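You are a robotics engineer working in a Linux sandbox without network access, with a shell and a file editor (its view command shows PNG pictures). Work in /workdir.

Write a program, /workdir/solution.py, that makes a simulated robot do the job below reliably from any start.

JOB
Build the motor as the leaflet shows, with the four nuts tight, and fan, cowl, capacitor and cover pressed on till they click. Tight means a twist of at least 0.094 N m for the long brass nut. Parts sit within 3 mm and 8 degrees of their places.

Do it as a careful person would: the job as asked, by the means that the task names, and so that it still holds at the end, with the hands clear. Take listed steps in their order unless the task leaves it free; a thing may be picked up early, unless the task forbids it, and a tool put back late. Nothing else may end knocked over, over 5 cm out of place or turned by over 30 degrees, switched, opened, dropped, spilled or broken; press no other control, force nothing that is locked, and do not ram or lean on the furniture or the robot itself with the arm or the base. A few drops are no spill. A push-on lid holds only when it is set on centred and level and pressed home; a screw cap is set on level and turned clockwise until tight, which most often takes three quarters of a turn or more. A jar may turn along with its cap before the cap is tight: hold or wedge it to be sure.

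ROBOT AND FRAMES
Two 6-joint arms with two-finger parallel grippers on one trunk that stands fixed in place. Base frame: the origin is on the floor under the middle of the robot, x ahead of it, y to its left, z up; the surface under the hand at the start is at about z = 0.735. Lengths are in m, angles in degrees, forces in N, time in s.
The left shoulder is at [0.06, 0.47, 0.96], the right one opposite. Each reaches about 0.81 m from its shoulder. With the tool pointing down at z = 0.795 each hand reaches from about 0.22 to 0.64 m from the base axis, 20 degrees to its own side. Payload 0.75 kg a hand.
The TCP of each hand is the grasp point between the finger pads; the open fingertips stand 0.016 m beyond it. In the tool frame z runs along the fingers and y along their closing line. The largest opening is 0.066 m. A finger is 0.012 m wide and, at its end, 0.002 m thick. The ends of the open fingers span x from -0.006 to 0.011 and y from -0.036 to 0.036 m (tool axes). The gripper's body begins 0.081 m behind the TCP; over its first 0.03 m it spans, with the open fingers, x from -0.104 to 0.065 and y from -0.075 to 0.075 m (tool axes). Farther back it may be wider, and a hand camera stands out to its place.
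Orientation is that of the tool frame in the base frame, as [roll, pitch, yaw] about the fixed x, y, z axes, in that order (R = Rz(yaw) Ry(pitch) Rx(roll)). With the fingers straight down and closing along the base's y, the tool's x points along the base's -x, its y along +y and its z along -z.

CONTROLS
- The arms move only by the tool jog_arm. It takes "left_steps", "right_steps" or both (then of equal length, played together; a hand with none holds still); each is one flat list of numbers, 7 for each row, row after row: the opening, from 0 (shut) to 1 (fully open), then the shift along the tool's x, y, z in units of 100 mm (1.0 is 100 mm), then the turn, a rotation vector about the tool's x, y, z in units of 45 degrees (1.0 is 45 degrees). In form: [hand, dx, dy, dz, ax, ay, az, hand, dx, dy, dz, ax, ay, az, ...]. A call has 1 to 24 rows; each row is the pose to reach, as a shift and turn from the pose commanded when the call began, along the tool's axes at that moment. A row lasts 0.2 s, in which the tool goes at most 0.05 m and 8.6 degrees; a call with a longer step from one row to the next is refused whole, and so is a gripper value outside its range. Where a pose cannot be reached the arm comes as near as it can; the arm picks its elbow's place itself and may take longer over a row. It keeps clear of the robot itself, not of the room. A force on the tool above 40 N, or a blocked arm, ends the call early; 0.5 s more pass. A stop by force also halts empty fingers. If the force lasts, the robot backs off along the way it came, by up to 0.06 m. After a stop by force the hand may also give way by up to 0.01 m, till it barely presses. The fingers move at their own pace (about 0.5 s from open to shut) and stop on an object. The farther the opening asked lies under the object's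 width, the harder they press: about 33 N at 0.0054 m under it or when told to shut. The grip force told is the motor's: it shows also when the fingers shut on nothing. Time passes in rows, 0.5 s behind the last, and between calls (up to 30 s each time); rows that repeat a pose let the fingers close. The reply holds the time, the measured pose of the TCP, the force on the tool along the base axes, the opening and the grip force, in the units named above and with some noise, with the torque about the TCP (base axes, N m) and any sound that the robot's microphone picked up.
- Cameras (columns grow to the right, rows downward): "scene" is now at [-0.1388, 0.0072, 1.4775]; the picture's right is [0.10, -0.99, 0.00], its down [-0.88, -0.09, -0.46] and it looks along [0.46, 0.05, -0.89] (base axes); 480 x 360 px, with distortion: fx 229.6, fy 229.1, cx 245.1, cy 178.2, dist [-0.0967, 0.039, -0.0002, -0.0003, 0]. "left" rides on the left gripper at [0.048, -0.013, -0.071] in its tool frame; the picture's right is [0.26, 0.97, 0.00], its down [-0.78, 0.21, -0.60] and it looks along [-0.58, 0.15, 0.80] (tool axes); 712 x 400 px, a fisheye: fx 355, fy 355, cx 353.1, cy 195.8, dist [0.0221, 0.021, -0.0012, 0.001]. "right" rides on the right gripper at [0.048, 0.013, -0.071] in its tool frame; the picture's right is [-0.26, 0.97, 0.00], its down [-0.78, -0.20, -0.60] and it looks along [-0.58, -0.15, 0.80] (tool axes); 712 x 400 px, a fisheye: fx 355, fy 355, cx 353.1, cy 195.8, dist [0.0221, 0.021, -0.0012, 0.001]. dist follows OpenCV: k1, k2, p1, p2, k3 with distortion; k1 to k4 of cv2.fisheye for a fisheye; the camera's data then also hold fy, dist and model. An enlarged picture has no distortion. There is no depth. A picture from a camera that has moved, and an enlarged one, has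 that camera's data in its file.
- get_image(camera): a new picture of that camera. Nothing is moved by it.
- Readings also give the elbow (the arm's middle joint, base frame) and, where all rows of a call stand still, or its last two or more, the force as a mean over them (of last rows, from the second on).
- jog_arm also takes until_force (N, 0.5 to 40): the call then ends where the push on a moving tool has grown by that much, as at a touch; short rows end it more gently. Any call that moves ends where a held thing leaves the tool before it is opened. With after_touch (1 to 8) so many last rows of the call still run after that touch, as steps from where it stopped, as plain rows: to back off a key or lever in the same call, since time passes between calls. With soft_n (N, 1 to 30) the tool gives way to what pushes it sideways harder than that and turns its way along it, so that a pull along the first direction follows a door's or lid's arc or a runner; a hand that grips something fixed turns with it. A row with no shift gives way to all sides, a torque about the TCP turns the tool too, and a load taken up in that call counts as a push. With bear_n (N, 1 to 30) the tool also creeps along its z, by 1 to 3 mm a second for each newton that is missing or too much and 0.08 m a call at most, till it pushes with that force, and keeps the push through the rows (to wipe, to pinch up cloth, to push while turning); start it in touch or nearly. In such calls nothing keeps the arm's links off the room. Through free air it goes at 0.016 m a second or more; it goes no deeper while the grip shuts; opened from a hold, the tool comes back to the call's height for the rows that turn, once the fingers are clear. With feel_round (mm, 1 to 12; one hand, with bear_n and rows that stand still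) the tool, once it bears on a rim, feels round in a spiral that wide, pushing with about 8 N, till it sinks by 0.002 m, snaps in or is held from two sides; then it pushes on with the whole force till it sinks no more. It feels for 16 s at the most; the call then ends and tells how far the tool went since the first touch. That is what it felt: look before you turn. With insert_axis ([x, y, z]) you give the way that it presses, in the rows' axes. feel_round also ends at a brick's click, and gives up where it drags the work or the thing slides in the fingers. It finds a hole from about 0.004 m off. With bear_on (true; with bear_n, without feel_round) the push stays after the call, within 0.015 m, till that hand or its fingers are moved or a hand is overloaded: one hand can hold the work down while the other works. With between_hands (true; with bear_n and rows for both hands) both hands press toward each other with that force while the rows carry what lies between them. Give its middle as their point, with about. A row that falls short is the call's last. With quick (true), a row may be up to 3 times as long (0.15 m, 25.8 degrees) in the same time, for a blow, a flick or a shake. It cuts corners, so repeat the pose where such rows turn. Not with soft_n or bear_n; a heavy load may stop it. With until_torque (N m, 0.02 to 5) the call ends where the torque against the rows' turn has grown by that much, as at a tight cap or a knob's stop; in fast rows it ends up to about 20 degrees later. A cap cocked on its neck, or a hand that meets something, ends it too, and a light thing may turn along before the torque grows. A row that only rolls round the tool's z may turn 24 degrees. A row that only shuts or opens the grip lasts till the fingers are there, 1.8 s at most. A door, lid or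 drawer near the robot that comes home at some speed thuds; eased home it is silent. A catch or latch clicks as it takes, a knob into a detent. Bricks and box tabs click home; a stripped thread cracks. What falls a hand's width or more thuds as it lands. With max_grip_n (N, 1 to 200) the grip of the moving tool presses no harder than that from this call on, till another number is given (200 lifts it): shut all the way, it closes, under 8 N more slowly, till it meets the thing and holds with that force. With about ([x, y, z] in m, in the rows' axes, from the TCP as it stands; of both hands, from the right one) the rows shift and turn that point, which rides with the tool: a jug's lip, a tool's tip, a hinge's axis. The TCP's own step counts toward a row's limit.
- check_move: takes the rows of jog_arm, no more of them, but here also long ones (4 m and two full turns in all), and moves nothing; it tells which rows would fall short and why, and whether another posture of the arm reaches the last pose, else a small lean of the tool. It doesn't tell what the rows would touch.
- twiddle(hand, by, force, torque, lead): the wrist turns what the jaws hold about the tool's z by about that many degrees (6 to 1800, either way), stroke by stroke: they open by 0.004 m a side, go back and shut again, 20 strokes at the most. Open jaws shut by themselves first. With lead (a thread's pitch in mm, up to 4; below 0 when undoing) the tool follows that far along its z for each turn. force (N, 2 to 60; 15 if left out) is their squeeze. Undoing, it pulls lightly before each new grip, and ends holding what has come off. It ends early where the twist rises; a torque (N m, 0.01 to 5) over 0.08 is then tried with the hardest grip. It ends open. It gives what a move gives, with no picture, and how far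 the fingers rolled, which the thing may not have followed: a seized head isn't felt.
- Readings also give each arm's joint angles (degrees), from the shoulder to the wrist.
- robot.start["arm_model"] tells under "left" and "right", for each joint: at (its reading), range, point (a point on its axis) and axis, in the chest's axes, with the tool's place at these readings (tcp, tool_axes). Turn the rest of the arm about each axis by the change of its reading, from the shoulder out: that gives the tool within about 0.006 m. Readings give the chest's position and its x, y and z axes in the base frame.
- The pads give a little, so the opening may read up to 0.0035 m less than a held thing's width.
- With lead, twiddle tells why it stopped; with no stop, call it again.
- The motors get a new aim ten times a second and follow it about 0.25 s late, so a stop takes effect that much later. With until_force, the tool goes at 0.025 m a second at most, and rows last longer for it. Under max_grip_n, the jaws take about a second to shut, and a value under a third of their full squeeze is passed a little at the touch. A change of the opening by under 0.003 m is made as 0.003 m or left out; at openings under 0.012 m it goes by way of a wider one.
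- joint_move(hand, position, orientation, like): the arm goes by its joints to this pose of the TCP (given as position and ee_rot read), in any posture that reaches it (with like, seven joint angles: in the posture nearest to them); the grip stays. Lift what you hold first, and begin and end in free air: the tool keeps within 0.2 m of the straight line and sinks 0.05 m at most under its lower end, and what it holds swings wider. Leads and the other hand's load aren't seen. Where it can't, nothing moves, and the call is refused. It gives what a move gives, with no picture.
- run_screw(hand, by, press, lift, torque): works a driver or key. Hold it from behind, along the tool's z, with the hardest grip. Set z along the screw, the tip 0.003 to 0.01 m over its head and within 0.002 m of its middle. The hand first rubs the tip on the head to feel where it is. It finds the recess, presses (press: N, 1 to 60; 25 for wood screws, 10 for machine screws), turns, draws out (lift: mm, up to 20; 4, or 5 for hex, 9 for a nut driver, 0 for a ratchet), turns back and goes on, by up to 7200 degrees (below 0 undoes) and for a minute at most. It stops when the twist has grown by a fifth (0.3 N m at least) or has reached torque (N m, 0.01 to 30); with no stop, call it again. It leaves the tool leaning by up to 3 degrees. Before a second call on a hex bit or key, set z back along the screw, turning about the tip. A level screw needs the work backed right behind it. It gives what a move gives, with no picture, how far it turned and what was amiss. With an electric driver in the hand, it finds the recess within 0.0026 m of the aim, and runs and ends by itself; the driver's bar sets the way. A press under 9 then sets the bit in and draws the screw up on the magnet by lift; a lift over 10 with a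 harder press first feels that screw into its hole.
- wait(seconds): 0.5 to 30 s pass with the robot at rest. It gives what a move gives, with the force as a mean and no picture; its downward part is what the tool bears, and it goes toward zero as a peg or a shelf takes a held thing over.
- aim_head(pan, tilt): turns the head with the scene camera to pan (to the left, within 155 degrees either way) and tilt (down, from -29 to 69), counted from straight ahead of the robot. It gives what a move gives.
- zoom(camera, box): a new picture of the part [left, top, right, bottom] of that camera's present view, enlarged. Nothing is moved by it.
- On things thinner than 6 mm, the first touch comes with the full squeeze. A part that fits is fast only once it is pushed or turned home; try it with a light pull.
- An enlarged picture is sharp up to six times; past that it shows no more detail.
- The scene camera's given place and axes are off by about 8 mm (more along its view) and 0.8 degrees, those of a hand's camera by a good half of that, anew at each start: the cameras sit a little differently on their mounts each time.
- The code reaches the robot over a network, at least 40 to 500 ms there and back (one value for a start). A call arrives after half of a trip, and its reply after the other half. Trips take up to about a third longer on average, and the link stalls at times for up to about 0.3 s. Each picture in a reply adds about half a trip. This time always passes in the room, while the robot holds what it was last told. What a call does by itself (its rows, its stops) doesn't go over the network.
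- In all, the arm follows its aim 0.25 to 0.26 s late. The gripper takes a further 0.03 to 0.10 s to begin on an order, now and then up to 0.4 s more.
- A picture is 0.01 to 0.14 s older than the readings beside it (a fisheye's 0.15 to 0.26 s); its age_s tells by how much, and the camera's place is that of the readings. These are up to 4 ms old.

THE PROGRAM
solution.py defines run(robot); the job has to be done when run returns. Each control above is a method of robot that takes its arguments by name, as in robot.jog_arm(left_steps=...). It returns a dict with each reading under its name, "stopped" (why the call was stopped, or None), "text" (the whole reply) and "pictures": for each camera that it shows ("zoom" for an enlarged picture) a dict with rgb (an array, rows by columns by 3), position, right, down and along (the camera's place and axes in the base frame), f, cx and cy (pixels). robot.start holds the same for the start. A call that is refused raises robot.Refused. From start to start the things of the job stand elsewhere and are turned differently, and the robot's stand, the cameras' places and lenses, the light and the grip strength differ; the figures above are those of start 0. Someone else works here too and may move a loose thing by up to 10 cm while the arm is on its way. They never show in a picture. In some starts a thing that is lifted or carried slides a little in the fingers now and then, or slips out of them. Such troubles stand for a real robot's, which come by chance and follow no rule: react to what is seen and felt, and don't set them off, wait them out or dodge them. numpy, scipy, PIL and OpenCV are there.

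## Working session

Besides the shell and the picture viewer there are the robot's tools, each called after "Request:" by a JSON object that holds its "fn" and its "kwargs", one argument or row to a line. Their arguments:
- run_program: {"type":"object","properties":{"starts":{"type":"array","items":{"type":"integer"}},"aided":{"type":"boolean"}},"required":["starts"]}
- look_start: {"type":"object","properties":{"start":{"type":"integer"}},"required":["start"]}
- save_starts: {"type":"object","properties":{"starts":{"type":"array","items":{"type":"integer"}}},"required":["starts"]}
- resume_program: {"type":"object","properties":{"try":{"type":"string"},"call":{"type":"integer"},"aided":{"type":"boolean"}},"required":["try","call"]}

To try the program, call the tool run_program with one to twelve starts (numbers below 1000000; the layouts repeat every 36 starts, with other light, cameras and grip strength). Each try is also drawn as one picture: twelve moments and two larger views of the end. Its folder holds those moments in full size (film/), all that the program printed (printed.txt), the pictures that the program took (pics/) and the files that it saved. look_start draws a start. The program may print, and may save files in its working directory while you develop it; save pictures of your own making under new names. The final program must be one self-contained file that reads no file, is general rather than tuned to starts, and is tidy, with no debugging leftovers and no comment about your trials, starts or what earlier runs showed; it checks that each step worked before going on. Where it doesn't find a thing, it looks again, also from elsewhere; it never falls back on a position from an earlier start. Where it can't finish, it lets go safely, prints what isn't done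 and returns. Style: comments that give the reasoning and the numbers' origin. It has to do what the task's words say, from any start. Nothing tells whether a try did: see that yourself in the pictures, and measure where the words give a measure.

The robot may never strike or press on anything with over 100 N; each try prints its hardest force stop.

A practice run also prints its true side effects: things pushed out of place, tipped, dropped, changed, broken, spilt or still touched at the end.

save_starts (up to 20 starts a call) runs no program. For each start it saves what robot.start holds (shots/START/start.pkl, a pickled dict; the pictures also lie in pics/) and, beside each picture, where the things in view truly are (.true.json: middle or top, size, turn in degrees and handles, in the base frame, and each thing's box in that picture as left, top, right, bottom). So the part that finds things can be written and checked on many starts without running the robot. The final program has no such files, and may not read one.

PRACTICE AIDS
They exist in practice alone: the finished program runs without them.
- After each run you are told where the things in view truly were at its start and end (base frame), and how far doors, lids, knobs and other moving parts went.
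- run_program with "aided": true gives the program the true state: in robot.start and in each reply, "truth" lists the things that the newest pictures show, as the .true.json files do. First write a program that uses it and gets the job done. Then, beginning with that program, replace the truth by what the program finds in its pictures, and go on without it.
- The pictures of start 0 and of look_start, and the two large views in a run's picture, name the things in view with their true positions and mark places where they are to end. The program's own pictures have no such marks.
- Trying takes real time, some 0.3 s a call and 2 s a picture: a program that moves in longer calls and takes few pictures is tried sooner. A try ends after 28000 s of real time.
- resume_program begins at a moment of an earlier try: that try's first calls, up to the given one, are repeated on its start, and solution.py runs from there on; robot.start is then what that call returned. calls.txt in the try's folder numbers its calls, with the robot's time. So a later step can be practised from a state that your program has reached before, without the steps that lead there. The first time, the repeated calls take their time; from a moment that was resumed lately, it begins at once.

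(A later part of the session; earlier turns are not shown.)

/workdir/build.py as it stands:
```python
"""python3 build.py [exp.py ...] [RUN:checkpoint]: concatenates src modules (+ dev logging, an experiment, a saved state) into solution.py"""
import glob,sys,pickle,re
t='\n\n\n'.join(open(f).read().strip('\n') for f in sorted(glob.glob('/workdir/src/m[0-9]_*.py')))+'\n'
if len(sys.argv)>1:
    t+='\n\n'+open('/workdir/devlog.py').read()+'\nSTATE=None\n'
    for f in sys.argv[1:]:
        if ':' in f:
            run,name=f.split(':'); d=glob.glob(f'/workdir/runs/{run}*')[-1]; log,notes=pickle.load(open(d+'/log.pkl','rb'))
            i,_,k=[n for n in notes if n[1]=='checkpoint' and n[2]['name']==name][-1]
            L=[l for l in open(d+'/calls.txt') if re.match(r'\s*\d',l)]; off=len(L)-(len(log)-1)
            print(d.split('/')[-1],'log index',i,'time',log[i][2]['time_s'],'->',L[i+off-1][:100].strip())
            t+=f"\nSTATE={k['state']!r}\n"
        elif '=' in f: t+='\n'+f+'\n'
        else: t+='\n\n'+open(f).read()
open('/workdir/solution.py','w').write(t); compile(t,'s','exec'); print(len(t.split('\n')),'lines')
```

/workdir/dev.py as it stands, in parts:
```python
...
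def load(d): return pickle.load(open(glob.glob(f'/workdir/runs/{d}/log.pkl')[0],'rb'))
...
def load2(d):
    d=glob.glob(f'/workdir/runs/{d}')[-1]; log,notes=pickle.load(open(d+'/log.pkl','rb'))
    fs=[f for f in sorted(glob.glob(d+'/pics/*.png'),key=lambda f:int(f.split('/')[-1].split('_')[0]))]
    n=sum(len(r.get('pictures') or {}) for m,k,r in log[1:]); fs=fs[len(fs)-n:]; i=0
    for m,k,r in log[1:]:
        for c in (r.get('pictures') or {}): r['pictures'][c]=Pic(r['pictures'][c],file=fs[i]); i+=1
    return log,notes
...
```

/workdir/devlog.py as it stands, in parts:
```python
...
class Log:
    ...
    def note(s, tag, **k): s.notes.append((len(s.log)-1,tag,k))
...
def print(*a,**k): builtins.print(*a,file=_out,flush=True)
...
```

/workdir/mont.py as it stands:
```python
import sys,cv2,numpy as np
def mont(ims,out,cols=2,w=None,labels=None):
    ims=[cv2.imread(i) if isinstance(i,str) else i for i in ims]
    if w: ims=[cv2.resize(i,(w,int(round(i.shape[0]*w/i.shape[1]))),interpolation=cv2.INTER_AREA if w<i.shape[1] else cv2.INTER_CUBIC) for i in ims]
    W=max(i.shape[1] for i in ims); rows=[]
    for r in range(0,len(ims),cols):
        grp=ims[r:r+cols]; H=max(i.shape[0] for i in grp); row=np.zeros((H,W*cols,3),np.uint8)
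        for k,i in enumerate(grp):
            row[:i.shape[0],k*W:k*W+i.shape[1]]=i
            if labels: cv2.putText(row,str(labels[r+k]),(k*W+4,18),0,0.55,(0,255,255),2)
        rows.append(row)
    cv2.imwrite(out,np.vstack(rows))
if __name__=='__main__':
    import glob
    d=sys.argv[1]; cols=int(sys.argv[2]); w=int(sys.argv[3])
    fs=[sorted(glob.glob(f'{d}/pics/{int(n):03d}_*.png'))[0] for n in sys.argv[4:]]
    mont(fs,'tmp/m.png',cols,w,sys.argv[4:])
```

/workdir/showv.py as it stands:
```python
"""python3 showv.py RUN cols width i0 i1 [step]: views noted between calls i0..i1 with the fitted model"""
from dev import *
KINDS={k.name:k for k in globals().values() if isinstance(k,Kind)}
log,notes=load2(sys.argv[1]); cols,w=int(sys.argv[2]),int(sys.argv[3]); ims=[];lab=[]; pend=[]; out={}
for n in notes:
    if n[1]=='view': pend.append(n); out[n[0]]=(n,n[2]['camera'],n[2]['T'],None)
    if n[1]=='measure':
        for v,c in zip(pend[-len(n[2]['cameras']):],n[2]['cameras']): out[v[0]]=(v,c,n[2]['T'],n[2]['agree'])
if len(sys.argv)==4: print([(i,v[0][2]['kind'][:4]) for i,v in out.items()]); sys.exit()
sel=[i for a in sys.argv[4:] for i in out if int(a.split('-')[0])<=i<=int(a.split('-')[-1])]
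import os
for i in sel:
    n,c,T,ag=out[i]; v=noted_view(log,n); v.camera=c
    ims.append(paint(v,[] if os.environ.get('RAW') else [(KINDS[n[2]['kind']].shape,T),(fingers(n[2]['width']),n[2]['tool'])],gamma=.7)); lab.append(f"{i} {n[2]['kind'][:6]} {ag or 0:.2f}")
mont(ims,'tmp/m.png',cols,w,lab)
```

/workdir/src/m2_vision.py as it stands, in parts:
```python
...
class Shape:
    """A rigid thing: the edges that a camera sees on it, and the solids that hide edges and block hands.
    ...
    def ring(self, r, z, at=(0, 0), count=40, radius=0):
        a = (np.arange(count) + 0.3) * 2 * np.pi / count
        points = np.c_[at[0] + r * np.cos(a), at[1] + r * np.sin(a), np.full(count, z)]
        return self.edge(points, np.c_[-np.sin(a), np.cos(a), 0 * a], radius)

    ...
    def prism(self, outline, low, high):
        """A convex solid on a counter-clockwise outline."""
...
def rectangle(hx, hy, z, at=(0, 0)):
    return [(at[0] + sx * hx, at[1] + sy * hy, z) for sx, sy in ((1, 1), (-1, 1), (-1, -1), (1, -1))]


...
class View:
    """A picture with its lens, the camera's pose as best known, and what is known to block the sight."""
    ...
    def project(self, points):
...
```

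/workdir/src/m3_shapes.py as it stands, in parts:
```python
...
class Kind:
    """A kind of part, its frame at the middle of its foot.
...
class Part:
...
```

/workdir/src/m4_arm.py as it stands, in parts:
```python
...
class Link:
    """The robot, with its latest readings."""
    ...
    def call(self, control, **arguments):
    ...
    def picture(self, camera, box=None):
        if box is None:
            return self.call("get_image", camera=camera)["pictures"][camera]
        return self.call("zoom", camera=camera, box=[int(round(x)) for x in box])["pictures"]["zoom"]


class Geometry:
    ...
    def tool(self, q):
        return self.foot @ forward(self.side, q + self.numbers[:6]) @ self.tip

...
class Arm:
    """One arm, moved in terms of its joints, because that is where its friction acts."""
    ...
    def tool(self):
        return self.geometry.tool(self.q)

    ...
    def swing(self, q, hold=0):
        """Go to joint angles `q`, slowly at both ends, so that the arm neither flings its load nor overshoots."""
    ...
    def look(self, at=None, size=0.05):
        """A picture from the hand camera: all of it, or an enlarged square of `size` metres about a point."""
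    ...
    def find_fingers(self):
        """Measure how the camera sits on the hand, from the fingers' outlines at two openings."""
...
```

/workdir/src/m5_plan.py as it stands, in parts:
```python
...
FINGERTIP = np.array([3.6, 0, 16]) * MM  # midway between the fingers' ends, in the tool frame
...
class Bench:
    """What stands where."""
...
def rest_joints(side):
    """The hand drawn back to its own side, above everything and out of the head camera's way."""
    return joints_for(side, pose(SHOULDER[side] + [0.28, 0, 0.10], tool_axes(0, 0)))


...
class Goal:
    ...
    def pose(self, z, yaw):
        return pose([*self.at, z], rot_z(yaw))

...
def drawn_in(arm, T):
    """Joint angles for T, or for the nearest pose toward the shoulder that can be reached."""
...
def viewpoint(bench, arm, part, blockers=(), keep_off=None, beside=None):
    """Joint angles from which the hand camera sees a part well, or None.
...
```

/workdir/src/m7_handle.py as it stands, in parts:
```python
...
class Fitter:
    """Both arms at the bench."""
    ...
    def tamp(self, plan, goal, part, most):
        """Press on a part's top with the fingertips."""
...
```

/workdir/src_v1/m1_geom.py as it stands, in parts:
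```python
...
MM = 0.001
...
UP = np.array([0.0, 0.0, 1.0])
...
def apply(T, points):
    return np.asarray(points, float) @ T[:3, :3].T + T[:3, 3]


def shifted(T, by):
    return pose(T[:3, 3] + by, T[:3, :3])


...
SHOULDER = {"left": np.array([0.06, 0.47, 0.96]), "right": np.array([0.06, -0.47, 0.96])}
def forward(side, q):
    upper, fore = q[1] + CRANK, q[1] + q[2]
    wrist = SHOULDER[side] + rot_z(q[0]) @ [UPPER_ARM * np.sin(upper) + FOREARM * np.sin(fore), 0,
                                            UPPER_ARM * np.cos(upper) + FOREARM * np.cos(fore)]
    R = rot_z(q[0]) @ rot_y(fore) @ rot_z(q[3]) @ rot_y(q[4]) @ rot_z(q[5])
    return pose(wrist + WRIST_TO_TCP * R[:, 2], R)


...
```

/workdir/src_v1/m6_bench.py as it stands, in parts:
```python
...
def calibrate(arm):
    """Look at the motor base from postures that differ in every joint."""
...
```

View /workdir/tmp/m1.png

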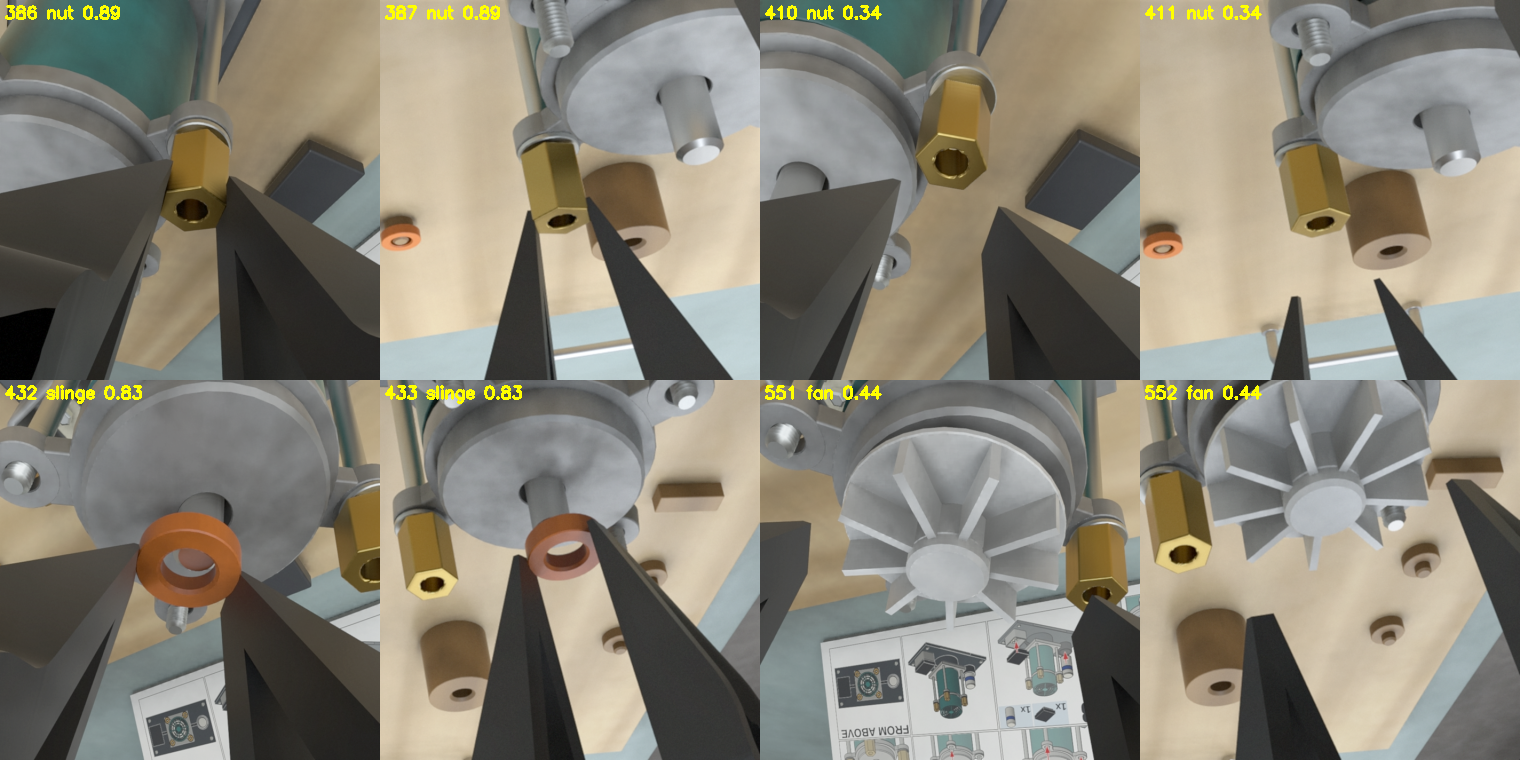

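View /workdir/tmp/m.png

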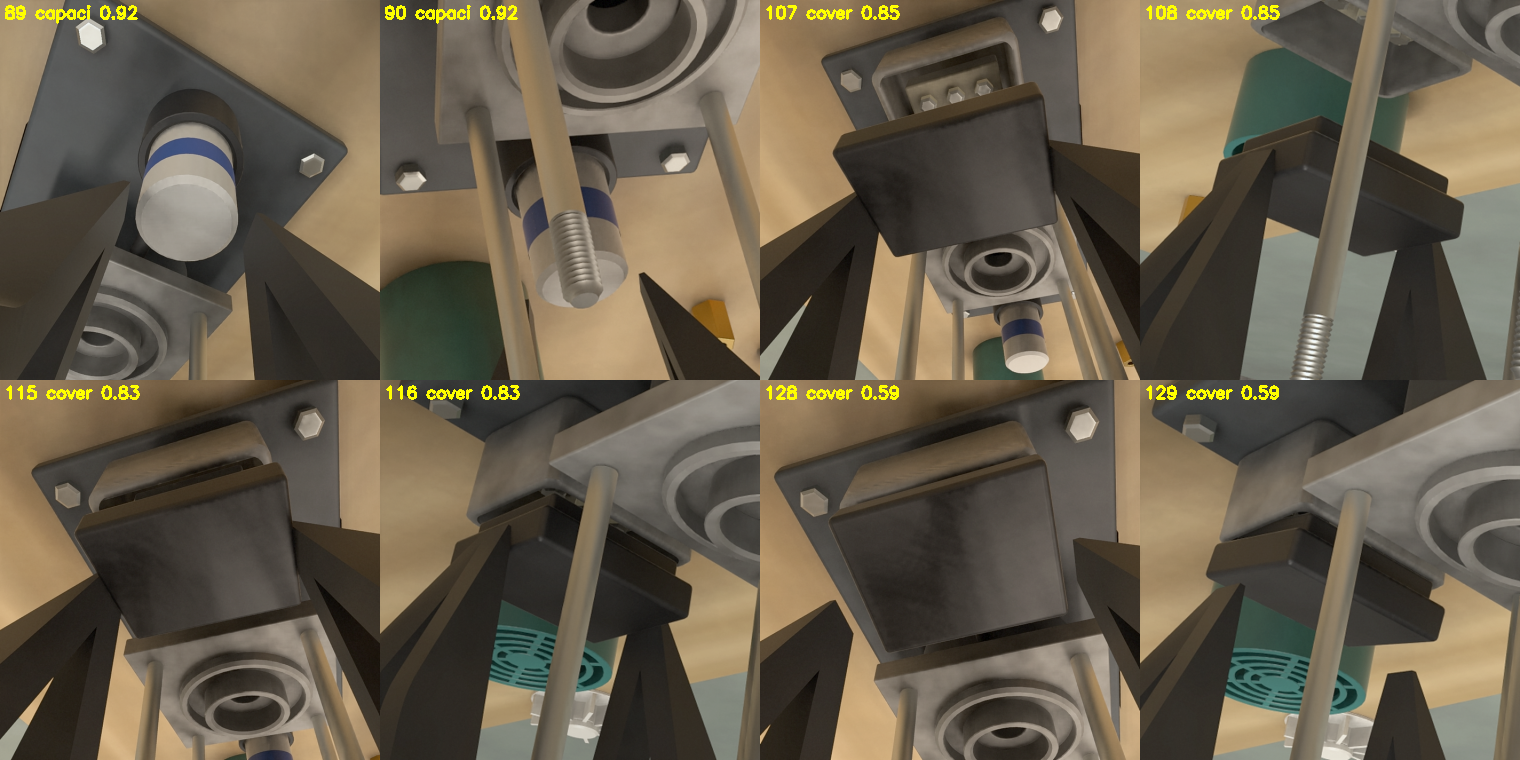

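```bash
cd /workdir; python3 showv.py 016_start1 4 400 | tr -d "'" | rev | cut -c1-260 | rev; python3 showv.py 016_start7 4 400 | tr -d "'" | rev | cut -c1-500 | rev; python3 - <<'E'
from dev import *
for run,n in (('016_start1',14),('016_start19',6)):
    log,notes=load(run)
    for i,(m,k,r) in list(enumerate(log))[-n:]:
        if m=='jog_arm': print(i,len(k['left_steps'])//7 if 'left_steps' in k else 'R',r['time_s'],r['left_position'],r['left_gripper_width'],r['left_finger_force'],r['left_contact_force'],r['stopped'],r.get('heard'))
E
```

```text
274 7 424.1 [0.4935, 0.0513, 0.9199] 0.0522 32.7 [1.1, -0.4, 0.5] None None
277 3 426.1 [0.4929, 0.0511, 0.9141] 0.0522 33.1 [0.3, -0.4, 0.8] None None
278 3 427.3 [0.4935, 0.0507, 0.9079] 0.0522 33.0 [0.1, 0.9, -0.1] None None
279 3 428.5 [0.4941, 0.0503, 0.9042] 0.0522 33.1 [0.6, 0.2, 0.7] None None
280 3 429.7 [0.4947, 0.0507, 0.9036] 0.0522 33.2 [-1.7, 1.8, 10.9] None None
281 8 431.9 [0.4947, 0.0521, 0.9418] 0.0517 31.7 [1.2, -0.8, -3.7] None None
284 1 433.4 [0.4937, 0.0555, 0.9376] 0.0515 31.4 [6.1, -5.9, -0.2] None None
285 5 435.1 [0.4918, 0.054, 0.9266] 0.0515 31.1 [1.5, -0.7, 1.0] None None
286 7 437.1 [0.4929, 0.0516, 0.9156] 0.0515 31.3 [0.9, -1.4, 1.2] None None
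287 3 438.3 [0.4927, 0.0542, 0.9414] 0.0 25.2 [0.0, -0.4, -1.1] stopped in row 3 (left hand): the held thing left the tool; the commanded pose is now the measured one None
100 3 171.6 [0.4473, -0.0907, 0.8136] 0.0244 19.2 [-0.7, 0.2, 2.0] None None
101 1 173.1 [0.4473, -0.0912, 0.8129] 0.0317 5.2 [0.2, -0.6, 1.5] None None
103 5 175.4 [0.4463, -0.0917, 0.8275] 0.0304 0.0 [0.1, 0.4, -1.7] stopped in row 4 (left hand): the held thing left the tool; the commanded pose is now the measured one Nonebash: rev: command not found
bash: rev: command not found
bash: rev: command not found
bash: rev: command not found
```

```bash
cd /workdir; python3 showv.py 016_start1 4 380 266-290; cp tmp/m.png tmp/m1.png; python3 - <<'E'
from dev import *
log,notes=load('016_start7'); print([(n[0],n[2]['kind'][:4]) for n in notes if n[1]=='view'][-26:])
E
```

```text
[(363, 'top '), (369, 'wash'), (380, 'wash'), (381, 'wash'), (385, 'wash'), (386, 'wash'), (396, 'wash'), (397, 'wash'), (405, 'wash'), (406, 'wash'), (414, 'nut'), (421, 'slin'), (431, 'slin'), (432, 'slin'), (439, 'slin'), (440, 'slin'), (450, 'slin'), (451, 'slin'), (457, 'fan'), (467, 'cowl'), (478, 'cowl'), (479, 'cowl'), (486, 'cowl'), (487, 'cowl'), (503, 'cowl'), (504, 'cowl')]
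```

View /workdir/tmp/m1.png

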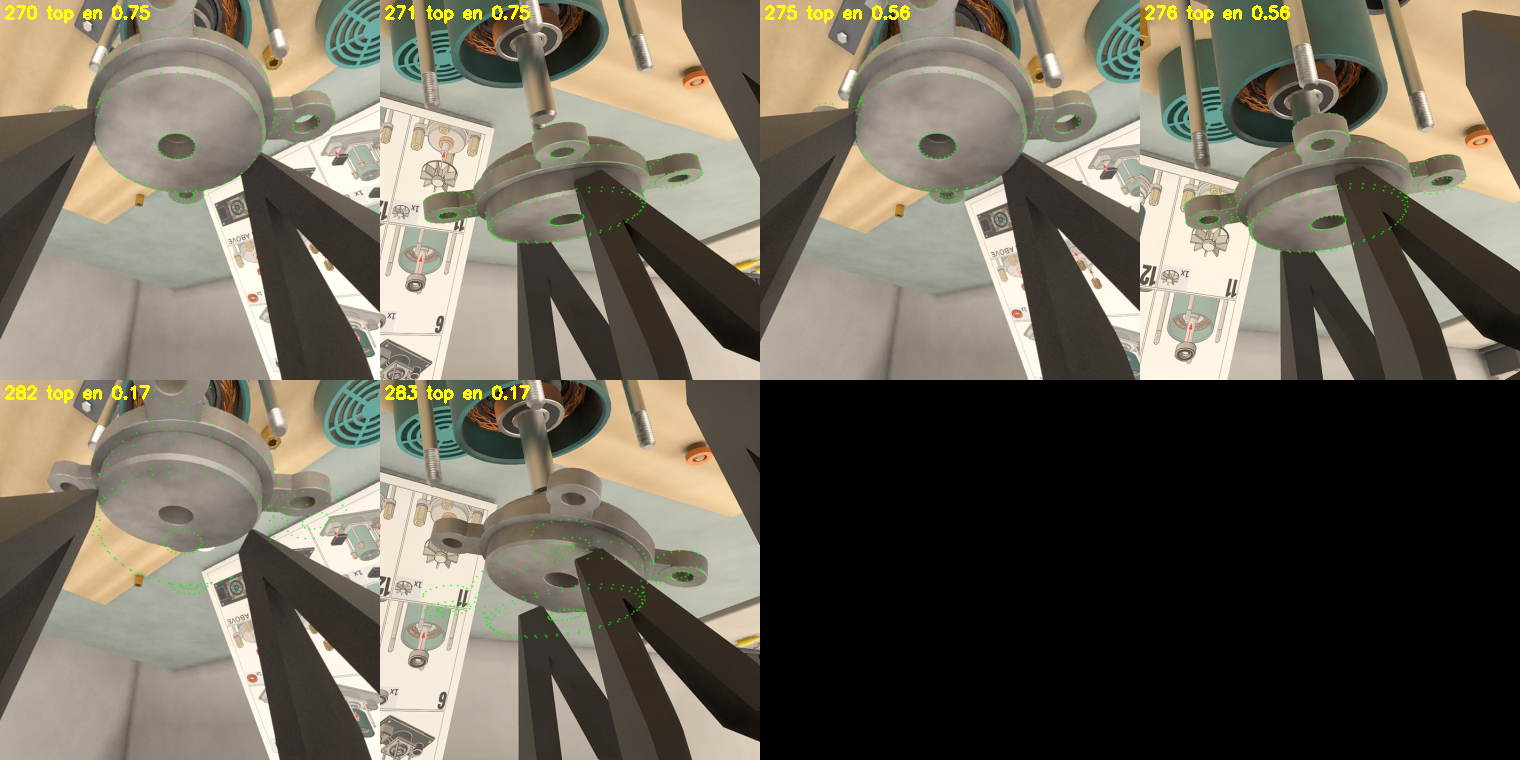

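```bash
cd /workdir; python3 - <<'E'
from dev import *
log,notes=load('016_start14')
prev=0;pi=0
for n in notes:
    if n[1]=='checkpoint':
        seg=log[pi+1:n[0]+1]; t=log[n[0]][2]['time_s']
        print(n[2]['name'],'sim %.0f'%(t-prev),'real moves %.0f'%sum(r['real'] for m,k,r in seg if m!='zoom'),'pics %d %.0f'%(sum(m=='zoom' for m,k,r in seg),sum(r['real'] for m,k,r in seg if m=='zoom')),'calls',len(seg)); prev=t; pi=n[0]
print([round(r['real'],1) for m,k,r in log[352:372]])
E
python3 showv.py 016_start7 4 380 385-386 396-397 405-406 457 467 486-487 503-504
```

```text
cal sim 73 real moves 65 pics 16 41 calls 45
done1 sim 54 real moves 63 pics 7 17 calls 31
done2 sim 63 real moves 71 pics 7 16 calls 35
done3 sim 66 real moves 80 pics 7 14 calls 41
done4 sim 69 real moves 81 pics 7 13 calls 43
done5 sim 64 real moves 88 pics 7 14 calls 39
done6 sim 82 real moves 135 pics 13 25 calls 55
done7 sim 58 real moves 69 pics 7 13 calls 30
over10 sim 43 real moves 51 pics 1 2 calls 20
done11 sim 273 real moves 677 pics 16 38 calls 73
done15 sim 130 real moves 268 pics 23 44 calls 91
over15 sim 38 real moves 41 pics 1 2 calls 19
done16 sim 60 real moves 175 pics 10 19 calls 45
[16.0, 15.2, 13.7, 11.5, 9.9, 10.0, 9.9, 8.3, 8.8, 7.9, 1.9, 2.0, 8.4, 7.9, 8.3, 8.0, 9.9, 12.1, 8.7, 8.1]
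```

View /workdir/tmp/m.png

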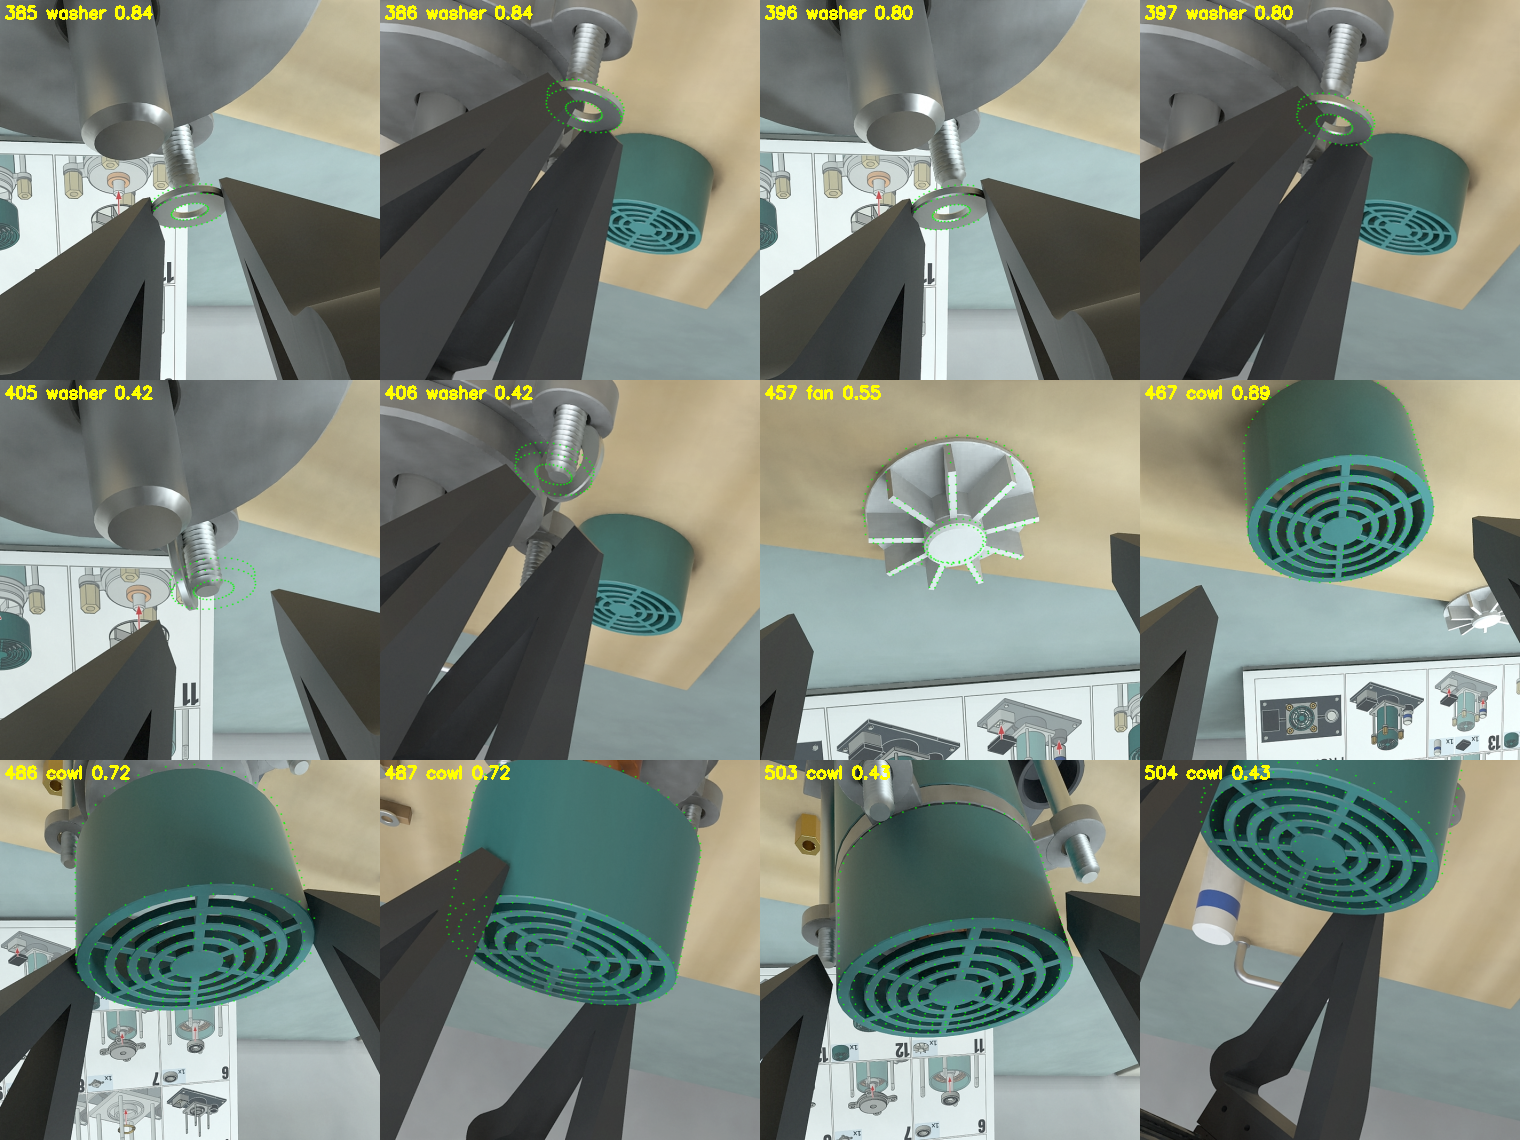

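```bash
cd /workdir
python3 - <<'E'
from dev import *
import glob
for run in sorted(glob.glob('runs/0*'))[::-1]:
    try: log,notes=load2(run.split('/')[1])
    except Exception as e: continue
    z=[(k,r) for m,k,r in log if m=='zoom' and k['camera']=='scene']
    if z: print(run,[(k['box'],r['pictures']['zoom']['rgb'].shape,round(r['pictures']['zoom']['f'])) for k,r in z][:4]); break
log,notes=load2('016_start19'); print([(k['box'],r['pictures']['zoom']['rgb'].shape) for m,k,r in log if m=='zoom'][3:20:4])
print(log[0][2].keys())
E
```

```text
[([180, 40, 530, 390], (712, 712, 3)), ([150, 0, 495, 345], (712, 712, 3)), ([220, 0, 537, 316], (712, 712, 3)), ([180, 0, 578, 398], (712, 712, 3)), ([223, 17, 465, 258], (712, 712, 3))]
dict_keys(['stopped', 'text', 'time_s', 'left_position', 'left_ee_rot', 'left_contact_force', 'left_ft_torque', 'left_gripper_width', 'left_finger_force', 'left_joint angles', 'left_elbow', 'right_position', 'right_ee_rot', 'right_contact_force', 'right_ft_torque', 'right_gripper_width', 'right_finger_force', 'right_joint angles', 'right_elbow', 'chest position', 'chest axes', 'head pan, tilt', 'truth', 'pictures', 'arm_model'])
```

```bash
cd /workdir; cat > exp10.py <<'E'
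def main(robot):
    link=Link(robot); M=np.array(robot.start['truth'][0]['centre'])+[0.125,-0.16,-0.009]
    stand=pose(-M); A={s:Arm(link,s,stand) for s in SHOULDER}; robot.note('M',M=M)
    for s,arm in A.items():
        q=rest_joints(s); T=forward(s,q)
        link.call('joint_move',hand=s,position=[float(x) for x in T[:3,3]],orientation=[float(x) for x in Rotation.from_matrix(T[:3,:3]).as_euler('xyz',degrees=True)]); arm.aim=q
    link.call('aim_head',pan=0,tilt=52); link.call('wait',seconds=.5)
    lens=View(link.picture('scene')); robot.note('whole')
    def zoom(at,half):
        mid=np.clip(lens.project(at)[0],half,[480-half,360-half]); link.picture('scene',[*(mid-half),*(mid+half)])
    zoom([.47,0,.76],62); robot.note('base')
    for x in (-.10,.11):
        for y in (-.36,-.12,.12,.36): zoom(M+[x,y,.01],40); robot.note('scene')
    for s,arm in A.items():
        arm.find_fingers(); calibrate(arm); arm.swing(rest_joints(s))
    b=Bench(stand); b.parts.append(Part(Kind('all',Shape().ring(5,5).prism(rectangle(200,500,0),0,130),600,130,0,[]),np.eye(4))); f=Fitter(link,list(A.values()),b)
    AREA=Kind('area',Shape().ring(30,0).ring(60,0).ring(90,0),140,0,0,[])
    for s,arm in A.items():
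        sg=1 if s=='left' else -1
        for x,y in ((-100,330),(80,330),(80,110),(-100,110)):
            p=Part(AREA,pose(np.array([x,sg*y,0])*MM)); b0=Bench(stand); q=viewpoint(b0,arm,p)
            if q is None: print('none',s,x,y); continue
            if apply(arm.geometry.tool(q),FINGERTIP)[2]<.16: q=drawn_in(arm,shifted(arm.geometry.tool(q),(.16-apply(arm.geometry.tool(q),FINGERTIP)[2])*UP))
            arm.swing(q,hold=2); v=arm.look(p.middle,.34); robot.note('hand',camera=v.camera,tool=v.tool,width=arm.width)
        arm.swing(rest_joints(s))
    link.picture('scene')
E
python3 build.py exp10.py
```

```text
1509 lines
```

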